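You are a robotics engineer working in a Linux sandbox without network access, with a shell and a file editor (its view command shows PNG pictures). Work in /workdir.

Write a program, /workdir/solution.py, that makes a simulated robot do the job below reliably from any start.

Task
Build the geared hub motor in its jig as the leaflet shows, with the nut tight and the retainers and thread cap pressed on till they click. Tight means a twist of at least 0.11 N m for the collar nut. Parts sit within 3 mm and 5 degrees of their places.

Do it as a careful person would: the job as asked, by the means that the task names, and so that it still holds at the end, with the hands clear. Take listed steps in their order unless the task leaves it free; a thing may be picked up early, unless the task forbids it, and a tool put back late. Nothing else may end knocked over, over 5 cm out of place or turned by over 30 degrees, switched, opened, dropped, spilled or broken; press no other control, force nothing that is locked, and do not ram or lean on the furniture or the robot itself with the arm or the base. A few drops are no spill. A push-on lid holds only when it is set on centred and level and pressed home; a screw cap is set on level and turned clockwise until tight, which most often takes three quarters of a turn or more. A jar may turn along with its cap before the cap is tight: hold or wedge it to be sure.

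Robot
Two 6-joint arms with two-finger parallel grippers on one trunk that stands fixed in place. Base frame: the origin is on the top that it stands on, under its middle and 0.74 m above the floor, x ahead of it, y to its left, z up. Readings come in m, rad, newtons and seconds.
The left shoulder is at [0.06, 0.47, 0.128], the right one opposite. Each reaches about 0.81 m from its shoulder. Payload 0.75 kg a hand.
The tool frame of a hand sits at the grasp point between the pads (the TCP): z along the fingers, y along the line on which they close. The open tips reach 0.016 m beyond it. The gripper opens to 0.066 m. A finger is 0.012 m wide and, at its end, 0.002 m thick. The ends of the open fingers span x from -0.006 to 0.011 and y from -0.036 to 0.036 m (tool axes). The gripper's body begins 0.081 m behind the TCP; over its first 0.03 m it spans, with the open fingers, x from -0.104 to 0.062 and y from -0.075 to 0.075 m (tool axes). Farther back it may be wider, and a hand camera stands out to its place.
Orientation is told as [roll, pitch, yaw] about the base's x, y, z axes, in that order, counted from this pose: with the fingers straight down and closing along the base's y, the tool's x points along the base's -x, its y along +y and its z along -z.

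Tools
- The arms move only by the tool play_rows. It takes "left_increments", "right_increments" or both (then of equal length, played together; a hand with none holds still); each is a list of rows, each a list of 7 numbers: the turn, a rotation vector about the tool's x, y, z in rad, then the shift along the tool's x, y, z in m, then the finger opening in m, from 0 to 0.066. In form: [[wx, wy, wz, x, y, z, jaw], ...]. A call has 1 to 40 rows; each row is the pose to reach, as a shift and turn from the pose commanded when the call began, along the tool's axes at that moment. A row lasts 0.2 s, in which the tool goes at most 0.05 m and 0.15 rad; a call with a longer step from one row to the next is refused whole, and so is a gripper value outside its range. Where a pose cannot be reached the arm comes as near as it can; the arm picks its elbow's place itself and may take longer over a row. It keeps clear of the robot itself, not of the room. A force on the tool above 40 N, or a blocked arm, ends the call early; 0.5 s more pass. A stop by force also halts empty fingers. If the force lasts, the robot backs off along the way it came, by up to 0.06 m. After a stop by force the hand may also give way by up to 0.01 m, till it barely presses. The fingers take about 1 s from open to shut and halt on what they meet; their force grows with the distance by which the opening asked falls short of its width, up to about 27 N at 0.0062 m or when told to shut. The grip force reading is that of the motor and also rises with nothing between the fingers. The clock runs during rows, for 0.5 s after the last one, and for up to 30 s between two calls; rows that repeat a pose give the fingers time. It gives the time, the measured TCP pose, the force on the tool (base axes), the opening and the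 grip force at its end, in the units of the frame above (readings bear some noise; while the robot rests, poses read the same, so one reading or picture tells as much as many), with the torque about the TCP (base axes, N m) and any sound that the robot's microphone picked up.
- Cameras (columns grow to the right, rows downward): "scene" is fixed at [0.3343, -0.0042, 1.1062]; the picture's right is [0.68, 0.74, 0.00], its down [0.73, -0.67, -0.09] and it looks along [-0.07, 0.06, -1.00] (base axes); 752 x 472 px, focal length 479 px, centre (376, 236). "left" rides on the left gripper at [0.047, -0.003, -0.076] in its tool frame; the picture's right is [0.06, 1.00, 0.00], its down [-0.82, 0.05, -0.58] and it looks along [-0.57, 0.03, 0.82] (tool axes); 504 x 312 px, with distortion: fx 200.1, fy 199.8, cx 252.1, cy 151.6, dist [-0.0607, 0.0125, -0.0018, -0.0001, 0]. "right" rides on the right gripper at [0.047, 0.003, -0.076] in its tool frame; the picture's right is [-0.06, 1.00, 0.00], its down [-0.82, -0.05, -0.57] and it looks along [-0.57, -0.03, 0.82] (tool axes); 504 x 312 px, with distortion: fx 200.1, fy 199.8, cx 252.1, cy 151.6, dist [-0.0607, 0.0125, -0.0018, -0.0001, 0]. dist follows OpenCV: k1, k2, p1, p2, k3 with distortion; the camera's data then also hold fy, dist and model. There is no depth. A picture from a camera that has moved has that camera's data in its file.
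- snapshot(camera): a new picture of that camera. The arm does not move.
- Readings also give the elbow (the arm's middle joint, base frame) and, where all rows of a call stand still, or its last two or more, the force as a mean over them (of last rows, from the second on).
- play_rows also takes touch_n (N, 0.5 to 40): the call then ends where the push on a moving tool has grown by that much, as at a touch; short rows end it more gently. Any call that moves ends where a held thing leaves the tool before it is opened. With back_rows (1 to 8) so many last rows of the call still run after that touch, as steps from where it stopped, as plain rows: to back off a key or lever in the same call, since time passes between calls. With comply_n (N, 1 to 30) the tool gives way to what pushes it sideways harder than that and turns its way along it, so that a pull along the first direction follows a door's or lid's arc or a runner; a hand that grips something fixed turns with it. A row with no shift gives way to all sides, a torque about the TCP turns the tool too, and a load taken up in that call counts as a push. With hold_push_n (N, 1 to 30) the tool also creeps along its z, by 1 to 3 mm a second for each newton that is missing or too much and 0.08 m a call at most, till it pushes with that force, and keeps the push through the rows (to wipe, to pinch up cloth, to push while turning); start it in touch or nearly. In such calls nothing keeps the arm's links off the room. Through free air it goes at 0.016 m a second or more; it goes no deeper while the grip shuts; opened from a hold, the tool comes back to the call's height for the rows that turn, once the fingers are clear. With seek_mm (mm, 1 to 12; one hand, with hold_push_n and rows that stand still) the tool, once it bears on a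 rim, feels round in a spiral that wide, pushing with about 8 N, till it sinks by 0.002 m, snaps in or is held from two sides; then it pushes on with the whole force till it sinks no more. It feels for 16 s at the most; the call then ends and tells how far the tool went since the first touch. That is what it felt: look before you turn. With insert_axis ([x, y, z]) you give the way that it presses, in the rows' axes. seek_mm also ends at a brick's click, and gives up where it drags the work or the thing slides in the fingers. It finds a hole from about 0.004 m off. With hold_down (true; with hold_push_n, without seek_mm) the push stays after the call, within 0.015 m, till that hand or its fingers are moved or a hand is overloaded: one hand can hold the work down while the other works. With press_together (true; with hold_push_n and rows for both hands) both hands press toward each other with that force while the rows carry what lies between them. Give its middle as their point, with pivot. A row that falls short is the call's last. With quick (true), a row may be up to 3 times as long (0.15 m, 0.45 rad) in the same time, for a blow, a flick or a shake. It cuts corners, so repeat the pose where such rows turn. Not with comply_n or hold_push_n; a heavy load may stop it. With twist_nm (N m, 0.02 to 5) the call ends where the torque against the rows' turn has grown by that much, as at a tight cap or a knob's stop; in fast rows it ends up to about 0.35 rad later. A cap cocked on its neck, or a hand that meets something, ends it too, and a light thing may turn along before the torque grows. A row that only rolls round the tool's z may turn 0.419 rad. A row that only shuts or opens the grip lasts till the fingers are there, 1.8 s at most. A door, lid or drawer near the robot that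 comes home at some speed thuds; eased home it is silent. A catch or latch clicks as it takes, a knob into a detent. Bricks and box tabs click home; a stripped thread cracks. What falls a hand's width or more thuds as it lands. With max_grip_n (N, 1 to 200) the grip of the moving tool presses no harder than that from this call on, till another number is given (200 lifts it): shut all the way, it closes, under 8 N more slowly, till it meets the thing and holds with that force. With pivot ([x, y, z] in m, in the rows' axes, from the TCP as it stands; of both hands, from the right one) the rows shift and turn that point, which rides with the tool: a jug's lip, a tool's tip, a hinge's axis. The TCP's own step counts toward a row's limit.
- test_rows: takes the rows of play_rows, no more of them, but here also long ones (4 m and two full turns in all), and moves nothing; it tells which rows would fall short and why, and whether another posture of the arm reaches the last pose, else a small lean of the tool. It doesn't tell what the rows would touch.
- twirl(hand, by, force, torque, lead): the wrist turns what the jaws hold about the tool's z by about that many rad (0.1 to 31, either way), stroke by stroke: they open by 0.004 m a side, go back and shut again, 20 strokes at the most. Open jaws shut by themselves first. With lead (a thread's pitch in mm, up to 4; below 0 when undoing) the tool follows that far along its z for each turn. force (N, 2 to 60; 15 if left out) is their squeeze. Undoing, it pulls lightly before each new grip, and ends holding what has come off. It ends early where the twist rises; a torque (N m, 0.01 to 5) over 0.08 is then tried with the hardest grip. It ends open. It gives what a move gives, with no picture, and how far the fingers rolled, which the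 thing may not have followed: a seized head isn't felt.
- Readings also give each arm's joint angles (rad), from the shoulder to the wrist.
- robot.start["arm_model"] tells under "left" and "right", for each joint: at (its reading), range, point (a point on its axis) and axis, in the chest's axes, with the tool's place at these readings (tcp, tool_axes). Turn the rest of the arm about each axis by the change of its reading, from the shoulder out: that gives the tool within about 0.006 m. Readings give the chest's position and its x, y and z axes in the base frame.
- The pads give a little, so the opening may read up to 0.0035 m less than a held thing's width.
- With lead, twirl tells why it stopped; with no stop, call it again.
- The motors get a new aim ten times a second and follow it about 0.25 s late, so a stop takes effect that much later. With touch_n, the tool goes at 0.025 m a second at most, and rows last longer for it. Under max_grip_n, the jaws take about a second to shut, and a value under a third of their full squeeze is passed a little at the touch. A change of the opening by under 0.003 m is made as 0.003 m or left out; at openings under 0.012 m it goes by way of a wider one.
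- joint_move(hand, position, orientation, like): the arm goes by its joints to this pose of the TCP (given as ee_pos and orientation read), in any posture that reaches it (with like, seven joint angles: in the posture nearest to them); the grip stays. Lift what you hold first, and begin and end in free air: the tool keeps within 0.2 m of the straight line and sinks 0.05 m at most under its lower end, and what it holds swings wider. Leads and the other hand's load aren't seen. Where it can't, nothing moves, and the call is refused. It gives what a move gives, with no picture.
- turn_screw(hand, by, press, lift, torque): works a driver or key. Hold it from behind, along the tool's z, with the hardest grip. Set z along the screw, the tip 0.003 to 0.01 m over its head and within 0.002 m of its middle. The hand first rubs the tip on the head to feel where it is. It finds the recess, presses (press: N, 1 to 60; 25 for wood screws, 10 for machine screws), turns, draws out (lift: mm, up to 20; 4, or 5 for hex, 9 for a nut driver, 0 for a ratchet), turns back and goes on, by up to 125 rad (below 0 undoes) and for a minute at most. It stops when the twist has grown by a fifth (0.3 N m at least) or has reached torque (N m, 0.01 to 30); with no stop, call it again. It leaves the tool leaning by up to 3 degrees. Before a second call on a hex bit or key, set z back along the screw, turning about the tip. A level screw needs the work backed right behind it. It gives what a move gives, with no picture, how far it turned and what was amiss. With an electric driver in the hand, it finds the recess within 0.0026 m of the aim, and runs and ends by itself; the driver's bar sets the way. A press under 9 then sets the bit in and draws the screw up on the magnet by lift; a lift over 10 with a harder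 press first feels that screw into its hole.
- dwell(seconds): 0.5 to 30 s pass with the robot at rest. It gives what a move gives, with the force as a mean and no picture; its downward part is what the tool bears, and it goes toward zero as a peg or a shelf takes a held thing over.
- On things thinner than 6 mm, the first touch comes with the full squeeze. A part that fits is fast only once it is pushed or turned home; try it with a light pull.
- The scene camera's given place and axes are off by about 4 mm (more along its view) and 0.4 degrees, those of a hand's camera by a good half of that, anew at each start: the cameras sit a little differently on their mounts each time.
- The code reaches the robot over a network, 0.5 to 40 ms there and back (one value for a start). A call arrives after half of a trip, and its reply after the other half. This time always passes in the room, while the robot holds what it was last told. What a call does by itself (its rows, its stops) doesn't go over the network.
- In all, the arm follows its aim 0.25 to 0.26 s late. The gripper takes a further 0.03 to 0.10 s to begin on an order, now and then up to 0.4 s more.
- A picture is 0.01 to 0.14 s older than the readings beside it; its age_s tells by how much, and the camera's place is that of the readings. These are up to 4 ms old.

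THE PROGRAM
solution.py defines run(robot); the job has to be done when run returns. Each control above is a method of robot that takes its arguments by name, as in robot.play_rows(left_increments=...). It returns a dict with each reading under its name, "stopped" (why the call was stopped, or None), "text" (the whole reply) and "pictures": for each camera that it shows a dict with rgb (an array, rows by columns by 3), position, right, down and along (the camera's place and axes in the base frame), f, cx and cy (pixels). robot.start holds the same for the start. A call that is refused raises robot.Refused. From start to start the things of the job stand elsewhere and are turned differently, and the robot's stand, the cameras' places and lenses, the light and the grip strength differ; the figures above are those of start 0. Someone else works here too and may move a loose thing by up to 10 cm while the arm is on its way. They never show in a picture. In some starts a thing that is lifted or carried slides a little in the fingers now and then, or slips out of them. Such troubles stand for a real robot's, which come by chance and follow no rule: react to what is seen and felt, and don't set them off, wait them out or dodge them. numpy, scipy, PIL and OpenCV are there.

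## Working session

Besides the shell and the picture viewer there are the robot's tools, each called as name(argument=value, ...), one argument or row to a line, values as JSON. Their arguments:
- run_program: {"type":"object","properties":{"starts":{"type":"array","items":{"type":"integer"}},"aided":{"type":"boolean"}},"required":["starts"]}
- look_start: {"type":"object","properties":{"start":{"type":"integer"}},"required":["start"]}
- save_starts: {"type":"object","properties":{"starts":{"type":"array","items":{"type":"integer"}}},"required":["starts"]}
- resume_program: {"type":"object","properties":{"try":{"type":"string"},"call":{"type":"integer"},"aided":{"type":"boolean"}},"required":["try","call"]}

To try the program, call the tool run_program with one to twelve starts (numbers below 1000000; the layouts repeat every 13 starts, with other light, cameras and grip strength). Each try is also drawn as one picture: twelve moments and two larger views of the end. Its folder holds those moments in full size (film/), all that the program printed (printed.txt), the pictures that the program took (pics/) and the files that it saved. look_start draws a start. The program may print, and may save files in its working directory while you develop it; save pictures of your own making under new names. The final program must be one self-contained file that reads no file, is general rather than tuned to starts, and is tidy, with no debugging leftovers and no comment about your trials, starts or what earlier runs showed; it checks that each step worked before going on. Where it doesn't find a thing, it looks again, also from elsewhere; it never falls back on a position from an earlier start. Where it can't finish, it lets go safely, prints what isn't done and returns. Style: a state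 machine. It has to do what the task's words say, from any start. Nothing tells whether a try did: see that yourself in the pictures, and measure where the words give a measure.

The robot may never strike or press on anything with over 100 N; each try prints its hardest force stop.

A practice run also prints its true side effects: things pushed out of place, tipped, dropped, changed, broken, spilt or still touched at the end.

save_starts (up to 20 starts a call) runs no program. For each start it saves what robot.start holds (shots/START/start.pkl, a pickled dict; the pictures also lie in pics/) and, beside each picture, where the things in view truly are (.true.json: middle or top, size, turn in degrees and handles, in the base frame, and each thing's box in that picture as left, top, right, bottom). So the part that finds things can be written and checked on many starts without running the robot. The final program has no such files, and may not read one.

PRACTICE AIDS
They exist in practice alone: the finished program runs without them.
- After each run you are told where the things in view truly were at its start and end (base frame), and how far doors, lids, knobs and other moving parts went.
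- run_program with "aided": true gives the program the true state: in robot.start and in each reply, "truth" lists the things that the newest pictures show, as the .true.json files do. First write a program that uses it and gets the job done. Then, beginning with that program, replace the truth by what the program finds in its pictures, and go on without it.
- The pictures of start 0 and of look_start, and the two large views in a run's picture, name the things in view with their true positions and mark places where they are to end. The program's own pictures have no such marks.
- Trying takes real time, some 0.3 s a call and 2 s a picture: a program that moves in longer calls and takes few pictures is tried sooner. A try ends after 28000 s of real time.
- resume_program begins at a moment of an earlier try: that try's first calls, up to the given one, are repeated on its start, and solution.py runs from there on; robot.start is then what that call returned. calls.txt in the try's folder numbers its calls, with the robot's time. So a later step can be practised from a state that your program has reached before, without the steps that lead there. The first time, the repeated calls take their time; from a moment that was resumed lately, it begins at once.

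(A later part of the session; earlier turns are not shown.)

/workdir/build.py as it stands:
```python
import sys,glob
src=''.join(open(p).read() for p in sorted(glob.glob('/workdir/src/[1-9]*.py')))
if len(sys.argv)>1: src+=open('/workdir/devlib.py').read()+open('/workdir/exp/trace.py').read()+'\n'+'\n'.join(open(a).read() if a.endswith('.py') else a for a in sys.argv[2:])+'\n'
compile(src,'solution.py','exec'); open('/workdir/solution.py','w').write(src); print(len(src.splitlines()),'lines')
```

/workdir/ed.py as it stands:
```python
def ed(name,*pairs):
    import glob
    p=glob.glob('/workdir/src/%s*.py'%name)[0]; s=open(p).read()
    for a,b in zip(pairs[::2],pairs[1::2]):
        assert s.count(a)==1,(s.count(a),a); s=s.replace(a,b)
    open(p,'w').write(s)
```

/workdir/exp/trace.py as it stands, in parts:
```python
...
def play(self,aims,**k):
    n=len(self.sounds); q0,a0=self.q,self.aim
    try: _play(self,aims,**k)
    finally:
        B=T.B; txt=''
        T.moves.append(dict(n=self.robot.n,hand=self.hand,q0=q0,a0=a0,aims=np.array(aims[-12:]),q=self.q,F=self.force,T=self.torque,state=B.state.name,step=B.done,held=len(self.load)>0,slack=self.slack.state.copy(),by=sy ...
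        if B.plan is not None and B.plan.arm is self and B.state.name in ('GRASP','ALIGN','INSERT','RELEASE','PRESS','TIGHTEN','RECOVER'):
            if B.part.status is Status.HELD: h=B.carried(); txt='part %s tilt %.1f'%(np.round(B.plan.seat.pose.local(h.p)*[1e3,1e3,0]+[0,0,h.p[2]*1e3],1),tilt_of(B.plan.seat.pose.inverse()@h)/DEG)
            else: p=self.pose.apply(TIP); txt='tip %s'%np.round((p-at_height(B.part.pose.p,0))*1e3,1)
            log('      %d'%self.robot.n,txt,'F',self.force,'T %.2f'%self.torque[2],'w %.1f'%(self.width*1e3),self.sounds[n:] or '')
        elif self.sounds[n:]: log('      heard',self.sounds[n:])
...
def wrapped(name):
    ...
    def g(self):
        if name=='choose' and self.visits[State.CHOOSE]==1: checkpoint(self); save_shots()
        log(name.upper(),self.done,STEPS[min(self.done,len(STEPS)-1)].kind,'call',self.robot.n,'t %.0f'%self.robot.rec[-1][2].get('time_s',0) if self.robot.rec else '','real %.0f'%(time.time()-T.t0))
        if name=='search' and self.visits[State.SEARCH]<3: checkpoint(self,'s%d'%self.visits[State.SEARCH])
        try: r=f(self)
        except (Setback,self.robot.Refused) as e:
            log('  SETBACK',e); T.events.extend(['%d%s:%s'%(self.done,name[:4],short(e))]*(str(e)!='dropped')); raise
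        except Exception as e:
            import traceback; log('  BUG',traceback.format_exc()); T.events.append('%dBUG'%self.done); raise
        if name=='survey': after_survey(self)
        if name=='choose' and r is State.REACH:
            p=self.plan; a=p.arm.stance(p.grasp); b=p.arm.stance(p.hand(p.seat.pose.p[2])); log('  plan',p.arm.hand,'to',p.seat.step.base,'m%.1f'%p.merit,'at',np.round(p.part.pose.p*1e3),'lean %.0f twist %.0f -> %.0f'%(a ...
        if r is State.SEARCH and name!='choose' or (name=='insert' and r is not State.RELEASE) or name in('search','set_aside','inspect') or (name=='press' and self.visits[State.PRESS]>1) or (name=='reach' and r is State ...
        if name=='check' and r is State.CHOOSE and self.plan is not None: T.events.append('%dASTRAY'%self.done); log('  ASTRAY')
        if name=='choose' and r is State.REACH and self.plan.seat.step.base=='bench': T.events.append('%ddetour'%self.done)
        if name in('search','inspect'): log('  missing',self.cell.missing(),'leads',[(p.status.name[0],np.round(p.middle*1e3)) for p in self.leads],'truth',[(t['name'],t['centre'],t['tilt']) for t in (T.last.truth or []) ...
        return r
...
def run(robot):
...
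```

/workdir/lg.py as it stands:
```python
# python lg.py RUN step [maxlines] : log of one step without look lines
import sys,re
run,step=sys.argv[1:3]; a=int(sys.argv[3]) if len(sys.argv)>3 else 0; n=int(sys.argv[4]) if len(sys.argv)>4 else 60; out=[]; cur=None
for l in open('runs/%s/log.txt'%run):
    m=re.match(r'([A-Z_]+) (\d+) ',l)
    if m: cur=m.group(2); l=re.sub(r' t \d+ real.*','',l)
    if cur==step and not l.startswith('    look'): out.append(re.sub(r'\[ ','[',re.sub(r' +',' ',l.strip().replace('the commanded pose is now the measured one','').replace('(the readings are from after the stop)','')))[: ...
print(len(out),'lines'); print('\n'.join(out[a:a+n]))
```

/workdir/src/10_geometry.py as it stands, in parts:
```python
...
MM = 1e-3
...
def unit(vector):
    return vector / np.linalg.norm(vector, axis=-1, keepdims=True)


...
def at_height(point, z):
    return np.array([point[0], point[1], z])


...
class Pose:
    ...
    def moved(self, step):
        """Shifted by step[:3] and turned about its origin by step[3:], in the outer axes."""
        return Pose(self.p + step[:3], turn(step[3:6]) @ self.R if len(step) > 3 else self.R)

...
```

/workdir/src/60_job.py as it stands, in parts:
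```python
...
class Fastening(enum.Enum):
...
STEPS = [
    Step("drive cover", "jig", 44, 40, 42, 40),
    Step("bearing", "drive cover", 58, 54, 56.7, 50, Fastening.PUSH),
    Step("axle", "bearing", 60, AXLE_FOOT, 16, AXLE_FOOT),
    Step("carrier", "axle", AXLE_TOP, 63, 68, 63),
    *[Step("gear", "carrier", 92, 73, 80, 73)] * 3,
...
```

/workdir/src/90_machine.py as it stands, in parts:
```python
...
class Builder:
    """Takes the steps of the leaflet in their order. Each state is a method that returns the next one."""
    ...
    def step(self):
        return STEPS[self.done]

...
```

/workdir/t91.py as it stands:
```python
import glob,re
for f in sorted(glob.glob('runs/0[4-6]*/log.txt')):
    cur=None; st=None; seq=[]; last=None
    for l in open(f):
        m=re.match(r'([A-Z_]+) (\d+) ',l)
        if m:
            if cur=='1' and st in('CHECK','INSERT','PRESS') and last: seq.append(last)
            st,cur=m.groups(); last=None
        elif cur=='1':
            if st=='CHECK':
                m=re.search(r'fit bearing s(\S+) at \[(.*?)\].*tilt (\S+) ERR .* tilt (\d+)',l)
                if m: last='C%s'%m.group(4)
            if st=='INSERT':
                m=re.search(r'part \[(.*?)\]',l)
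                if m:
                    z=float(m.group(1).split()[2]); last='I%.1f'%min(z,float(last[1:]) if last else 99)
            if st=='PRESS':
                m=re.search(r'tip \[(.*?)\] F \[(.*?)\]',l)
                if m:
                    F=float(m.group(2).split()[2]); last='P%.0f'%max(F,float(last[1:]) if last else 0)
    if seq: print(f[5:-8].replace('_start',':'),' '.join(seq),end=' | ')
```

```bash
cd /workdir && sed -i "s/'RELEASE','PRESS','TIGHTEN'/'RELEASE','LEVEL','PRESS','TIGHTEN'/; s/name in('search','set_aside','inspect')/name in('search','set_aside','inspect','level')/" exp/trace.py && cat > exp/jam3.py <<'E'
UNTIL=2
def EXPERIMENT(B):
    import dataclasses
    STEPS[1]=dataclasses.replace(STEPS[1],started=58.6,let_go=53); _n=Builder.nudged; k=int(abs(B.robot.start['left_ee_pos'][1])*1e4)
    def nudged(self,z):
        p=_n(self,z)
        return p.moved(unit(at_height(p.R[:,0],0))*(1.5*MM if k%2 else -1.5*MM)) if self.done==1 else p
    Builder.nudged=nudged; B.run()
E
python build.py dev exp/jam3.py
```

```text
2713 lines
```

run_program(
  starts=[0,1,2,3,4,5,6,7],
  aided=true,
)

```text
start 0: the program ran to its end; ended at 350 s after 157 calls; force stops 0; side effects: none; picture: runs/074_start0/film.png
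truly, at the start (base frame, m): drive cover middle [0.31, -0.119, 0.009], turned 90.0 degrees; sealed bearing middle [0.157, -0.111, 0.005], turned 121.0 degrees; long axle middle [0.065, -0.235, 0.101], turned 90.0 degrees; planet carrier middle [0.295, -0.278, 0.019], turned 61.0 degrees; planet gear middle [0.158, -0.186, 0.006], turned 77.0 degrees; planet gear middle [0.198, -0.254, 0.006], turned 71.0 degrees; planet gear middle [0.101, -0.345, 0.006], turned 58.0 degrees; rotor bell middle [0.065, -0.15, 0.034], turned 90.0 degrees; small stator middle [0.3, 0.19, 0.019], turned 85.0 degrees; hub shell middle [0.013, 0.153, 0.046], turned 70.0 degrees; top cover middle [0.309, 0.307, 0.008], turned 93.0 degrees; sealed bearing middle [0.178, 0.17, 0.005], turned 122.0 degrees; dust seal middle [0.206, 0.344, 0.005], turned 107.0 degrees; brass spacer middle [0.208, 0.233, 0.007], turned 60.0 degrees; thick washer middle [0.2, 0.425, 0.016], turned 90.0 degrees; gear retainer middle [0.272, 0.124, 0.005], turned 80.0 degrees
truly, at the end (base frame, m): drive cover middle [0.17, 0.041, 0.049], turned 148.0 degrees; sealed bearing middle [0.157, -0.111, 0.005], turned 121.0 degrees; long axle middle [0.065, -0.235, 0.101], turned 90.0 degrees; planet carrier middle [0.295, -0.278, 0.019], turned 61.0 degrees; planet gear middle [0.158, -0.186, 0.006], turned 77.0 degrees; planet gear middle [0.198, -0.254, 0.006], turned 71.0 degrees; planet gear middle [0.101, -0.345, 0.006], turned 58.0 degrees; rotor bell middle [0.065, -0.15, 0.034], turned 90.0 degrees; small stator middle [0.3, 0.19, 0.019], turned 85.0 degrees; hub shell middle [0.013, 0.153, 0.046], turned 70.0 degrees; top cover middle [0.309, 0.307, 0.008], turned 93.0 degrees; sealed bearing middle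 [0.17, 0.041, 0.055], turned 122.0 degrees; dust seal middle [0.206, 0.344, 0.005], turned 107.0 degrees; brass spacer middle [0.208, 0.233, 0.007], turned 60.0 degrees; thick washer middle [0.2, 0.425, 0.016], turned 90.0 degrees; gear retainer middle [0.272, 0.124, 0.005], turned 80.0 degrees
The hub motor is built.
calls 157 real 620 cpu 113 mem 349 0gras:SLIP

start 1: the program ran to its end; ended at 333 s after 147 calls; force stops 0; side effects: none; picture: runs/074_start1/film.png
truly, at the start (base frame, m): drive cover middle [0.277, -0.144, 0.009], turned 92.0 degrees; sealed bearing middle [0.056, -0.065, 0.005], turned 90.0 degrees; long axle middle [0.065, -0.235, 0.101], turned 90.0 degrees; planet carrier middle [0.315, -0.28, 0.019], turned 111.0 degrees; planet gear middle [0.159, -0.161, 0.006], turned 62.0 degrees; planet gear middle [0.172, -0.229, 0.006], turned 60.0 degrees; planet gear middle [0.125, -0.311, 0.006], turned 98.0 degrees; rotor bell middle [0.065, -0.15, 0.034], turned 90.0 degrees; small stator middle [0.32, 0.188, 0.019], turned 105.0 degrees; hub shell middle [0.035, 0.194, 0.046], turned 72.0 degrees; top cover middle [0.303, 0.323, 0.008], turned 88.0 degrees; sealed bearing middle [0.169, 0.23, 0.005], turned 123.0 degrees; dust seal middle [0.168, 0.371, 0.005], turned 100.0 degrees; brass spacer middle [0.108, 0.358, 0.007], turned 97.0 degrees; thick washer middle [0.2, 0.425, 0.016], turned 90.0 degrees; gear retainer middle [0.361, 0.022, 0.005], turned 87.0 degrees
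truly, at the end (base frame, m): drive cover middle [0.17, 0.04, 0.049], turned 108.0 degrees; sealed bearing middle [0.17, 0.04, 0.055], turned 106.0 degrees; long axle middle [0.065, -0.235, 0.101], turned 90.0 degrees; planet carrier middle [0.286, -0.364, 0.019], turned 111.0 degrees; planet gear middle [0.159, -0.161, 0.006], turned 62.0 degrees; planet gear middle [0.172, -0.229, 0.006], turned 60.0 degrees; planet gear middle [0.125, -0.311, 0.006], turned 98.0 degrees; rotor bell middle [0.065, -0.15, 0.034], turned 90.0 degrees; small stator middle [0.32, 0.188, 0.019], turned 105.0 degrees; hub shell middle [0.035, 0.194, 0.046], turned 72.0 degrees; top cover middle [0.303, 0.323, 0.008], turned 88.0 degrees; sealed bearing middle [0.169, 0.23, 0.005], turned 123.0 degrees; dust seal middle [0.168, 0.371, 0.005], turned 100.0 degrees; brass spacer middle [0.108, 0.358, 0.007], turned 97.0 degrees; thick washer middle [0.2, 0.425, 0.016], turned 90.0 degrees; gear retainer middle [0.361, 0.022, 0.005], turned 87.0 degrees
The hub motor is built.
calls 147 real 613 cpu 111 mem 343

start 2: the program ran to its end; ended at 322 s after 138 calls; force stops 0; side effects: none; picture: runs/074_start2/film.png
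truly, at the start (base frame, m): drive cover middle [0.313, -0.159, 0.009], turned 92.0 degrees; sealed bearing middle [0.052, -0.112, 0.005], turned 92.0 degrees; long axle middle [0.065, -0.285, 0.101], turned 90.0 degrees; planet carrier middle [0.306, -0.351, 0.019], turned 68.0 degrees; planet gear middle [0.199, -0.331, 0.006], turned 76.0 degrees; rotor bell middle [0.065, -0.2, 0.034], turned 90.0 degrees; small stator middle [0.336, 0.155, 0.019], turned 105.0 degrees; hub shell middle [0.018, 0.166, 0.046], turned 110.0 degrees; top cover middle [0.293, 0.292, 0.008], turned 92.0 degrees; sealed bearing middle [0.235, 0.128, 0.005], turned 56.0 degrees; dust seal middle [0.173, 0.242, 0.005], turned 102.0 degrees; brass spacer middle [-0.016, 0.288, 0.007], turned 105.0 degrees; thick washer middle [0.2, 0.375, 0.016], turned 90.0 degrees; gear retainer middle [0.345, -0.019, 0.005], turned 102.0 degrees; gear retainer middle [0.306, -0.066, 0.005], turned 112.0 degrees; gear retainer middle [0.337, 0.038, 0.005], turned 92.0 degrees
truly, at the end (base frame, m): drive cover middle [0.17, -0.01, 0.049], turned 122.0 degrees; sealed bearing middle [0.17, -0.01, 0.055], turned 92.0 degrees; long axle middle [0.065, -0.285, 0.101], turned 90.0 degrees; planet carrier middle [0.306, -0.351, 0.019], turned 68.0 degrees; planet gear middle [0.155, -0.133, 0.006], turned 78.0 degrees; planet gear middle [0.195, -0.232, 0.006], turned 115.0 degrees; planet gear middle [0.199, -0.331, 0.006], turned 76.0 degrees; rotor bell middle [0.065, -0.2, 0.034], turned 90.0 degrees; small stator middle [0.336, 0.155, 0.019], turned 105.0 degrees; hub shell middle [0.018, 0.166, 0.046], turned 110.0 degrees; top cover middle [0.293, 0.292, 0.008], turned 92.0 degrees; sealed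 bearing middle [0.235, 0.128, 0.005], turned 56.0 degrees; dust seal middle [0.173, 0.242, 0.005], turned 102.0 degrees; brass spacer middle [-0.016, 0.288, 0.007], turned 105.0 degrees; thick washer middle [0.2, 0.375, 0.016], turned 90.0 degrees; gear retainer middle [0.345, -0.019, 0.005], turned 102.0 degrees
The hub motor is built.
calls 138 real 603 cpu 108 mem 340 1leve

start 3: the program ran to its end; ended at 342 s after 152 calls; force stops 0; side effects: none; picture: runs/074_start3/film.png
truly, at the start (base frame, m): drive cover middle [0.299, -0.14, 0.009], turned 96.0 degrees; sealed bearing middle [0.156, -0.081, 0.005], turned 109.0 degrees; long axle middle [0.065, -0.235, 0.101], turned 90.0 degrees; planet carrier middle [0.324, -0.304, 0.019], turned 101.0 degrees; planet gear middle [0.154, -0.163, 0.006], turned 94.0 degrees; planet gear middle [0.146, -0.247, 0.006], turned 104.0 degrees; planet gear middle [0.068, -0.314, 0.006], turned 81.0 degrees; rotor bell middle [0.065, -0.15, 0.034], turned 90.0 degrees; small stator middle [0.317, 0.183, 0.019], turned 77.0 degrees; hub shell middle [0.022, 0.229, 0.046], turned 85.0 degrees; top cover middle [0.312, 0.321, 0.008], turned 98.0 degrees; sealed bearing middle [0.144, 0.219, 0.005], turned 106.0 degrees; dust seal middle [0.146, 0.283, 0.005], turned 85.0 degrees; brass spacer middle [0.125, 0.337, 0.007], turned 74.0 degrees; thick washer middle [0.2, 0.425, 0.016], turned 90.0 degrees; gear retainer middle [0.362, 0.026, 0.005], turned 109.0 degrees
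truly, at the end (base frame, m): drive cover middle [0.17, 0.04, 0.049], turned 126.0 degrees; sealed bearing middle [0.156, -0.081, 0.005], turned 109.0 degrees; long axle middle [0.065, -0.235, 0.101], turned 90.0 degrees; planet carrier middle [0.324, -0.304, 0.019], turned 101.0 degrees; planet gear middle [0.154, -0.163, 0.006], turned 94.0 degrees; planet gear middle [0.146, -0.247, 0.006], turned 104.0 degrees; planet gear middle [0.068, -0.314, 0.006], turned 81.0 degrees; rotor bell middle [0.065, -0.15, 0.034], turned 90.0 degrees; small stator middle [0.317, 0.183, 0.019], turned 77.0 degrees; hub shell middle [0.022, 0.229, 0.046], turned 85.0 degrees; top cover middle [0.312, 0.321, 0.008], turned 98.0 degrees; sealed bearing middle [0.17, 0.04, 0.055], turned 90.0 degrees; dust seal middle [0.146, 0.283, 0.005], turned 85.0 degrees; brass spacer middle [0.125, 0.337, 0.007], turned 74.0 degrees; thick washer middle [0.2, 0.425, 0.016], turned 90.0 degrees; gear retainer middle [0.362, 0.026, 0.005], turned 109.0 degrees
The hub motor is built.
calls 152 real 610 cpu 109 mem 342

start 4: the program ran to its end; ended at 358 s after 169 calls; force stops 0; side effects: none; picture: runs/074_start4/film.png
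truly, at the start (base frame, m): drive cover middle [0.329, -0.217, 0.009], turned 87.0 degrees; sealed bearing middle [0.236, -0.151, 0.005], turned 96.0 degrees; long axle middle [0.115, -0.285, 0.101], turned 90.0 degrees; planet carrier middle [0.343, -0.372, 0.019], turned 64.0 degrees; planet gear middle [0.22, -0.225, 0.006], turned 122.0 degrees; planet gear middle [0.228, -0.288, 0.006], turned 83.0 degrees; planet gear middle [0.169, -0.387, 0.006], turned 82.0 degrees; rotor bell middle [0.115, -0.2, 0.034], turned 90.0 degrees; small stator middle [0.352, 0.104, 0.019], turned 89.0 degrees; hub shell middle [0.062, 0.16, 0.046], turned 95.0 degrees; top cover middle [0.351, 0.282, 0.008], turned 102.0 degrees; sealed bearing middle [0.269, 0.111, 0.005], turned 87.0 degrees; dust seal middle [0.105, 0.3, 0.005], turned 91.0 degrees; brass spacer middle [0.204, 0.165, 0.007], turned 83.0 degrees; thick washer middle [0.25, 0.375, 0.016], turned 90.0 degrees; gear retainer middle [0.332, -0.094, 0.005], turned 76.0 degrees
truly, at the end (base frame, m): drive cover middle [0.22, -0.01, 0.049], turned 117.0 degrees; sealed bearing middle [0.22, -0.011, 0.055], turned 113.0 degrees; long axle middle [0.115, -0.285, 0.101], turned 90.0 degrees; planet carrier middle [0.343, -0.372, 0.019], turned 64.0 degrees; planet gear middle [0.22, -0.225, 0.006], turned 122.0 degrees; planet gear middle [0.228, -0.288, 0.006], turned 83.0 degrees; planet gear middle [0.169, -0.387, 0.006], turned 82.0 degrees; rotor bell middle [0.115, -0.2, 0.034], turned 90.0 degrees; small stator middle [0.352, 0.104, 0.019], turned 89.0 degrees; hub shell middle [0.062, 0.16, 0.046], turned 95.0 degrees; top cover middle [0.351, 0.282, 0.008], turned 102.0 degrees; sealed bearing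 middle [0.269, 0.111, 0.005], turned 87.0 degrees; brass spacer middle [0.204, 0.165, 0.007], turned 83.0 degrees; thick washer middle [0.25, 0.375, 0.016], turned 90.0 degrees; gear retainer middle [0.332, -0.094, 0.005], turned 76.0 degrees; gear retainer middle [0.401, -0.057, 0.005], turned 120.0 degrees
The hub motor is built.
calls 169 real 632 cpu 100 mem 341 1levex2

start 5: the program ran to its end; ended at 337 s after 149 calls; force stops 0; side effects: none; picture: runs/074_start5/film.png
truly, at the start (base frame, m): drive cover middle [0.311, -0.124, 0.009], turned 79.0 degrees; planet carrier middle [0.342, -0.267, 0.019], turned 90.0 degrees; planet gear middle [0.183, -0.151, 0.006], turned 57.0 degrees; planet gear middle [0.18, -0.22, 0.006], turned 120.0 degrees; planet gear middle [0.229, -0.298, 0.006], turned 70.0 degrees; rotor bell middle [0.065, -0.15, 0.034], turned 90.0 degrees; small stator middle [0.317, 0.181, 0.019], turned 103.0 degrees; hub shell middle [0.047, 0.225, 0.046], turned 108.0 degrees; top cover middle [0.296, 0.323, 0.008], turned 83.0 degrees; sealed bearing middle [0.187, 0.223, 0.005], turned 108.0 degrees; dust seal middle [0.17, 0.368, 0.005], turned 86.0 degrees; brass spacer middle [0.179, 0.281, 0.007], turned 95.0 degrees; thick washer middle [0.2, 0.425, 0.016], turned 90.0 degrees; gear retainer middle [0.219, -0.1, 0.005], turned 93.0 degrees; gear retainer middle [0.347, 0.105, 0.005], turned 54.0 degrees; gear retainer middle [0.294, 0.108, 0.005], turned 104.0 degrees
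truly, at the end (base frame, m): drive cover middle [0.17, 0.04, 0.049], turned 94.0 degrees; sealed bearing middle [0.159, -0.073, 0.005], turned 90.0 degrees; long axle middle [0.065, -0.235, 0.101], turned 90.0 degrees; planet carrier middle [0.342, -0.267, 0.019], turned 90.0 degrees; planet gear middle [0.183, -0.151, 0.006], turned 57.0 degrees; planet gear middle [0.18, -0.22, 0.006], turned 120.0 degrees; planet gear middle [0.229, -0.298, 0.006], turned 70.0 degrees; rotor bell middle [0.065, -0.15, 0.034], turned 90.0 degrees; small stator middle [0.317, 0.181, 0.019], turned 103.0 degrees; hub shell middle [0.047, 0.225, 0.046], turned 108.0 degrees; top cover middle [0.296, 0.323, 0.008], turned 83.0 degrees; sealed bearing middle [0.17, 0.04, 0.055], turned 78.0 degrees; dust seal middle [0.17, 0.368, 0.005], turned 86.0 degrees; brass spacer middle [0.179, 0.281, 0.007], turned 95.0 degrees; thick washer middle [0.2, 0.425, 0.016], turned 90.0 degrees; gear retainer middle [0.219, -0.1, 0.005], turned 93.0 degrees
The hub motor is built.
calls 149 real 636 cpu 109 mem 362

start 6: the program ran to its end; ended at 323 s after 137 calls; force stops 0; side effects: none; picture: runs/074_start6/film.png
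truly, at the start (base frame, m): drive cover middle [0.288, -0.176, 0.009], turned 98.0 degrees; sealed bearing middle [0.155, -0.162, 0.005], turned 82.0 degrees; long axle middle [0.065, -0.285, 0.101], turned 90.0 degrees; planet carrier middle [0.301, -0.304, 0.019], turned 87.0 degrees; planet gear middle [0.18, -0.222, 0.006], turned 87.0 degrees; planet gear middle [0.215, -0.283, 0.006], turned 80.0 degrees; planet gear middle [0.249, -0.391, 0.006], turned 109.0 degrees; rotor bell middle [0.065, -0.2, 0.034], turned 90.0 degrees; small stator middle [0.322, 0.105, 0.019], turned 84.0 degrees; hub shell middle [0.006, 0.179, 0.046], turned 71.0 degrees; top cover middle [0.279, 0.258, 0.008], turned 93.0 degrees; sealed bearing middle [0.19, 0.134, 0.005], turned 63.0 degrees; dust seal middle [0.181, 0.232, 0.005], turned 108.0 degrees; brass spacer middle [0.041, 0.308, 0.007], turned 81.0 degrees; thick washer middle [0.2, 0.375, 0.016], turned 90.0 degrees; gear retainer middle [0.305, -0.056, 0.005], turned 86.0 degrees
truly, at the end (base frame, m): drive cover middle [0.17, -0.01, 0.049], turned 128.0 degrees; sealed bearing middle [0.17, -0.01, 0.055], turned 98.0 degrees; long axle middle [0.065, -0.285, 0.101], turned 90.0 degrees; planet carrier middle [0.301, -0.304, 0.019], turned 87.0 degrees; planet gear middle [0.18, -0.222, 0.006], turned 87.0 degrees; planet gear middle [0.215, -0.283, 0.006], turned 80.0 degrees; planet gear middle [0.249, -0.391, 0.006], turned 109.0 degrees; rotor bell middle [0.065, -0.2, 0.034], turned 90.0 degrees; small stator middle [0.322, 0.105, 0.019], turned 84.0 degrees; hub shell middle [0.006, 0.179, 0.046], turned 71.0 degrees; top cover middle [0.279, 0.258, 0.008], turned 93.0 degrees; sealed bearing middle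 [0.19, 0.134, 0.005], turned 63.0 degrees; dust seal middle [0.181, 0.232, 0.005], turned 108.0 degrees; brass spacer middle [0.041, 0.308, 0.007], turned 81.0 degrees; thick washer middle [0.2, 0.375, 0.016], turned 90.0 degrees; gear retainer middle [0.305, -0.056, 0.005], turned 86.0 degrees
The hub motor is built.
calls 137 real 587 cpu 107 mem 371 1leve

start 7: the program ran to its end; ended at 339 s after 148 calls; force stops 0; side effects: none; picture: runs/074_start7/film.png
truly, at the start (base frame, m): drive cover middle [0.291, -0.172, 0.009], turned 78.0 degrees; sealed bearing middle [0.142, -0.071, 0.005], turned 87.0 degrees; long axle middle [0.065, -0.235, 0.101], turned 90.0 degrees; planet carrier middle [0.306, -0.302, 0.019], turned 90.0 degrees; planet gear middle [0.172, -0.134, 0.006], turned 104.0 degrees; planet gear middle [0.172, -0.21, 0.006], turned 113.0 degrees; planet gear middle [0.166, -0.296, 0.006], turned 130.0 degrees; rotor bell middle [0.065, -0.15, 0.034], turned 90.0 degrees; small stator middle [0.33, 0.154, 0.019], turned 89.0 degrees; hub shell middle [0.016, 0.147, 0.046], turned 76.0 degrees; top cover middle [0.32, 0.304, 0.008], turned 91.0 degrees; sealed bearing middle [0.176, 0.157, 0.005], turned 98.0 degrees; dust seal middle [0.178, 0.266, 0.005], turned 57.0 degrees; brass spacer middle [-0.005, 0.325, 0.007], turned 118.0 degrees; thick washer middle [0.2, 0.425, 0.016], turned 90.0 degrees; gear retainer middle [0.329, -0.071, 0.005], turned 123.0 degrees
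truly, at the end (base frame, m): drive cover middle [0.17, 0.04, 0.049], turned 108.0 degrees; sealed bearing middle [0.142, -0.071, 0.005], turned 87.0 degrees; long axle middle [0.065, -0.235, 0.101], turned 90.0 degrees; planet carrier middle [0.306, -0.302, 0.019], turned 90.0 degrees; planet gear middle [0.172, -0.134, 0.006], turned 104.0 degrees; planet gear middle [0.172, -0.21, 0.006], turned 113.0 degrees; planet gear middle [0.166, -0.296, 0.006], turned 130.0 degrees; rotor bell middle [0.065, -0.15, 0.034], turned 90.0 degrees; small stator middle [0.33, 0.154, 0.019], turned 89.0 degrees; hub shell middle [0.016, 0.147, 0.046], turned 76.0 degrees; top cover middle [0.32, 0.304, 0.008], turned 91.0 degrees; sealed bearing middle [0.17, 0.041, 0.056], turned 98.0 degrees; dust seal middle [0.178, 0.266, 0.005], turned 57.0 degrees; brass spacer middle [-0.005, 0.325, 0.007], turned 118.0 degrees; thick washer middle [0.2, 0.425, 0.016], turned 90.0 degrees; gear retainer middle [0.329, -0.071, 0.005], turned 123.0 degrees
The hub motor is built.
calls 148 real 614 cpu 110 mem 355
```

```bash
cd /workdir && sed -i "s/runs\/0\[4-6\]\*/runs\/074*/; s/in('CHECK','INSERT','PRESS')/in('CHECK','INSERT','PRESS','LEVEL')/; s/if st=='PRESS':/if st in('PRESS','LEVEL'):/; s/last='P%.0f'/last=st[0]+'%.0f'/" t91.py && python t91.py; echo; python lg.py 074_start4 1 0 200 | awk '/^LEVEL/{p=1} p' | sed 's/ T [-0-9.]* / /' | cut -c1-120 | head -48; python lg.py 074_start7 1 0 200 | tail -n 14 | cut -c1-120;  python lg.py 074_start0 0 0 200 | head -40 | cut -c1-150
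```

```text
074:0 I55.3 C1 P16 C0 | 074:1 I54.3 C2 P14 C0 | 074:2 I54.4 C9 L15 C0 | 074:3 I53.6 C9 P15 C0 | 074:4 I54.7 C12 L17 C10 L14 C1 | 074:5 I55.2 C2 P19 C0 | 074:6 I55.2 C10 L10 C0 | 074:7 I55.7 C0 P21 C0 | 
LEVEL 1 bearing call 120
121 tip [-5.9 -5.8 100.9] F [-1.1 -2.8 0.3] w 1.1
122 tip [2.8 11.3 79.7] F [-1.2 -4.9 -0.1] w 1.1
124 tip [2.9 11.8 69.9] F [-0.2 0.2 1.6] w 1.1
125 tip [3.3 9.8 69.5] F [-0.3 -1.3 -0.1] w 1.1
126 tip [3.6 9.8 69.5] F [-0.9 -2.9 -0.2] w 1.1
127 tip [3.8 10.4 69.3] F [-2.2 -6.1 -1.2] w 1.1
128 tip [3.7 12.3 66.1] F [-0.2 0.9 1.7] w 1.1
129 tip [3.7 12.8 65.4] F [0.5 0.9 6. ] w 1.4
130 tip [3.7 12.7 65.5] F [-0.4 0.9 4.3] w 1.3
131 tip [3.7 12.8 64.8] F [1.9 3.8 10.4] w 1.3
132 tip [3.6 12.7 64.8] F [-1.5 -2. 11.9] w 1.3
133 tip [3.4 11.3 64.8] F [0.3 2.6 4.3] w 1.6
134 tip [3.4 11.3 64.7] F [0.3 -0.6 11.6] w 1.4
135 tip [3.4 11.4 64.6] F [-0.6 -1.1 14.4] w 1.9
136 tip [3.4 11.4 64.6] F [2.9 11.5 12.5] w 1.8
137 tip [4.2 12.8 64.5] F [-3.4 -11.8 17. ] w 2.5
138 tip [3.5 11.5 64.7] F [3.8 11.8 12.7] w 1.6
139 tip [4.1 12.9 64.4] F [-4.3 -11. 17.1] w 2.5
140 tip [3.5 11.4 64.6] F [4.5 11. 12.3] w 1.6
141 tip [3.9 12.8 64.5] F [-4.5 -11.2 16.8] w 2.4
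142 tip [4. 12.6 64.7] F [-1.3 -3.9 1.9] w 1.7
143 tip [4.8 12. 80.1] F [1. 1.7 -1.1] w 1.1
CHECK 1 bearing call 143
fit bearing s0.77 at [210.7 -10.4 53. ] d [0.1 0.2 0.6] [4. -1. 0.] tilt 4.1 ERR [-0.1 -0.3 0. ] tilt 10
fit bearing s0.94 at [210.9 -9.8 53. ] d [0.2 0.7 -0.1] [4.2 -0.8 -0. ] tilt 8.3 ERR [0. 0.1 -0.1] tilt 10
LEVEL 1 bearing call 147
148 tip [2.1 -8.8 96.1] F [-0.6 -3.5 -0.4] w 1.0
149 tip [3.9 10.9 79.3] F [-2. -5.9 -0.6] w 1.0
151 tip [2.4 12.8 69.8] F [0.7 1.4 1.8] w 1.0
152 tip [1.8 11. 68.8] F [-0.8 -0.9 -0.4] w 1.0
153 tip [2.7 11. 68.9] F [-0.3 -1.4 -0.4] w 1.0
154 tip [4. 12.7 68.7] F [0.1 1.2 -0.3] w 1.0
155 tip [3.1 11.4 65.2] F [2.4 3.4 6.9] w 0.7
156 tip [3.1 11.7 65.2] F [0.2 -0.6 12.5] w 0.1
157 tip [3.1 11.3 65.1] F [-1.2 -7.1 2.2] w 0.8
158 tip [3.1 11.6 65.1] F [0.2 -0.7 10.5] w 0.4
159 tip [3. 11.6 65.1] F [-0.7 -2.1 12.2] w 0.4
160 tip [3. 11.6 65.1] F [-0.8 -1.4 14. ] w 0.4
161 tip [2.2 8.2 59.9] F [3.5 7.3 10. ] w 0.4
162 tip [2.4 8.4 60. ] F [0.9 3.5 3.8] w 1.0
163 tip [2.7 11. 79.7] F [-0.6 0. -2.9] w 1.0
CHECK 1 bearing call 163
fit bearing s0.98 at [210.3 -11.5 50.5] d [-0.2 -0.8 0.5] [-1.3 0.8 0. ] tilt 1.5 ERR [-0.3 0.2 0.5] tilt 1
fit bearing s0.97 at [210.3 -11.6 50.6] d [-0. -0.1 0. ] [-0.5 0.3 0. ] tilt 2.1 ERR [-0.3 0.1 0.6] tilt 1
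132 tip [-0.4 0. 65.2] F [0.1 -0.2 5.9] T -0.02 w 18.8
133 tip [-0.3 -0.2 65.1] F [-1.4 6.8 8.5] T -0.04 w 18.8
134 tip [-0.2 -0.4 64. ] F [-0.7 -1.8 9.1] T 0.02 w 18.8
135 tip [-0.3 -0.5 63.5] F [0.1 -0.3 18.8] T -0.03 w 18.8
136 tip [-0.2 -0.5 63.7] F [-0.9 0.5 14.3] T -0.03 w 18.8
137 tip [-0.3 -0.5 63.7] F [-0.9 1. 16.5] T -0.02 w 18.8
138 tip [-0.3 -0.5 63.6] F [-0.3 -0.4 17.9] T 0.00 w 18.8
139 tip [-0.3 -0. 61.8] F [-0.9 -0.4 19.6] T -0.03 w 18.8
140 tip [-0.2 0. 60.4] F [0.7 -0.5 20.6] T 0.06 w 18.8
141 tip [0. 0.1 60.5] F [-0.5 -0.1 2. ] T -0.04 w 18.8
142 tip [0. 0. 81.8] F [-0.1 -0.4 -2.5] T -0.01 w 18.8
CHECK 1 bearing call 142
fit bearing s0.97 at [165.4 40.1 50.6] d [0.2 1.4 0.6] [0.7 -0.1 0. ] tilt 0.7 ERR [-0.5 -0.5 -0.4] tilt 0
fit bearing s0.97 at [165.5 40.1 50.6] d [0. 0.1 0. ] [0.4 -0.1 -0. ] tilt 1.2 ERR [-0.5 -0.5 -0.4] tilt 0
51 lines
SURVEY 0 drive cover call 0 real 0
parts [('jig', 168, 39), ('bell', 63, -151), ('drive cover', 308, -119), ('top cover', 305, 307), ('carrier', 294, -278), ('stator', 297, 190), ('axle
map [-2.11 -1.32 0. ] 0.27580023563053463 scale 0.9989 rms 0.2964621739590308
CHOOSE 0 drive cover call 66
plan right to jig m4.5 at [308. -119. 0.] lean -0 twist 5 -> -3
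REACH 0 drive cover call 66
fit drive cover s0.87 at [307.9 -119. 0. ] d [-0. 0.1 0. ] [0. 0. 0.] tilt 0.0 ERR [-0.2 -0.3 0. ] tilt 0
GRASP 0 drive cover call 69
70 tip [0.8 -0. 26.8] F [0.5 0. 1.2] T 0.00 w 61.0
71 tip [-1.7 -0.2 10.6] F [-0.1 -0.5 1. ] T 0.05 w 61.0
72 tip [-0.7 0.7 10.1] F [0.2 1.4 0.8] T -0.01 w 61.0
73 tip [-0.5 -0.2 10.5] F [0.3 0.4 -3.2] T 0.01 w 61.0
74 tip [0.2 0.4 11.5] F [0.6 1.8 0.5] T 0.00 w 41.2
fit drive cover s0.85 at [307.9 -119.1 0. ] d [-0. -0. 0.] [0. 0. 0.] tilt 0.0 ERR [-0.3 -0.3 0. ] tilt 0
76 tip [1.4 2.3 54.7] F [-1. -0.3 -0.7] T -0.03 w 0.0
SETBACK the right arm was stopped: stopped in row 5 (right hand): the held thing left the tool; 
RECOVER 0 drive cover call 76
77 tip [1.4 2.2 54.7] F [-0.2 -0.6 1.6] T -0.03 w 61.0
78 tip [3.1 4.4 90.9] F [0.5 0.4 -2.3] T -0.01 w 61.0
CHOOSE 0 drive cover call 78
plan right to jig m4.4 at [308. -119. 0.] lean -0 twist -40 -> -3
REACH 0 drive cover call 78
fit drive cover s0.85 at [308.7 -118.7 0. ] d [0.8 0.4 0. ] [0. 0. 0.] tilt 0.0 ERR [-0.5 0. 0. ] tilt 0
GRASP 0 drive cover call 81
82 tip [1.5 2.4 30.7] F [-0.5 -0.3 1.8] T 0.02 w 61.0
83 tip [1.3 1.7 28.4] F [-0.1 0. 0.4] T 0.03 w 61.0
84 tip [0.7 1.4 27.7] F [-1. -0.8 0.7] T -0.02 w 61.0
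85 tip [0.4 0.6 13.6] F [0.4 0.8 2.1] T -0.01 w 61.0
86 tip [0.3 0.5 12.2] F [-1.5 -3.1 0.3] T 0.00 w 61.0
87 tip [0.8 0.9 12.2] F [-2.4 -2.7 -1. ] T -0.01 w 41.4
fit drive cover s0.85 at [308.7 -118.3 0. ] d [0. 0.4 0. ] [0. 0. 0.] tilt 0.0 ERR [0.6 0.4 0. ] tilt 0
89 tip [1.1 1.3 51.9] F [1. 0.6 -4.3] T -0.01 w 41.4
CARRY 0 drive cover call 89
fit drive cover s0.86 at [309.3 -117.1 39.7] d [0.1 -0.1 -0. ] [-0. -0.1 0. ] tilt 0.3 ERR [0.2 0.6 -0.3] tilt 0
fit drive cover s0.47 at [310.6 -117.3 37.2] d [1.3 -0.3 1.6] [-1.1 -2.1 0. ] tilt 2.4 ERR [1.1 0.6 -2.8] tilt 0
ALIGN 0 drive cover call 92
fit drive cover s0.86 at [167.6 39.3 55.5] d [0. -0.1 -0. ] [0. -0. 0.] tilt 0.5 ERR [0. -0.1 -0.5] tilt 0
fit drive cover s0.51 at [168.3 40.6 52.8] d [0.7 1.2 1.2] [1.5 -1.5 0. ] tilt 2.5 ERR [0.4 0.9 -3.2] tilt 0
94 part [-0.1 -0.7 47.4] tilt 0.4 F [0.3 1.3 0.2] T 0.00 w 41.4
```

```bash
cd /workdir && cat > t93.py <<'E'
from ed import ed
ed('90','''        secured = self.fastened or step.fastening in (Fastening.NONE, Fastening.PUSH)
''','''        secured = self.fastened or step.fastening is Fastening.NONE or (step.fastening is Fastening.PUSH and self.presses > 0)
''')
E
python t93.py; python build.py dev; rm -rf src_075; cp -r src src_075; df -h /workdir | tail -1; du -sh runs
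```

```text
2705 lines
/dev/vda        252G   14G   69G  17% /
11G	runs
```

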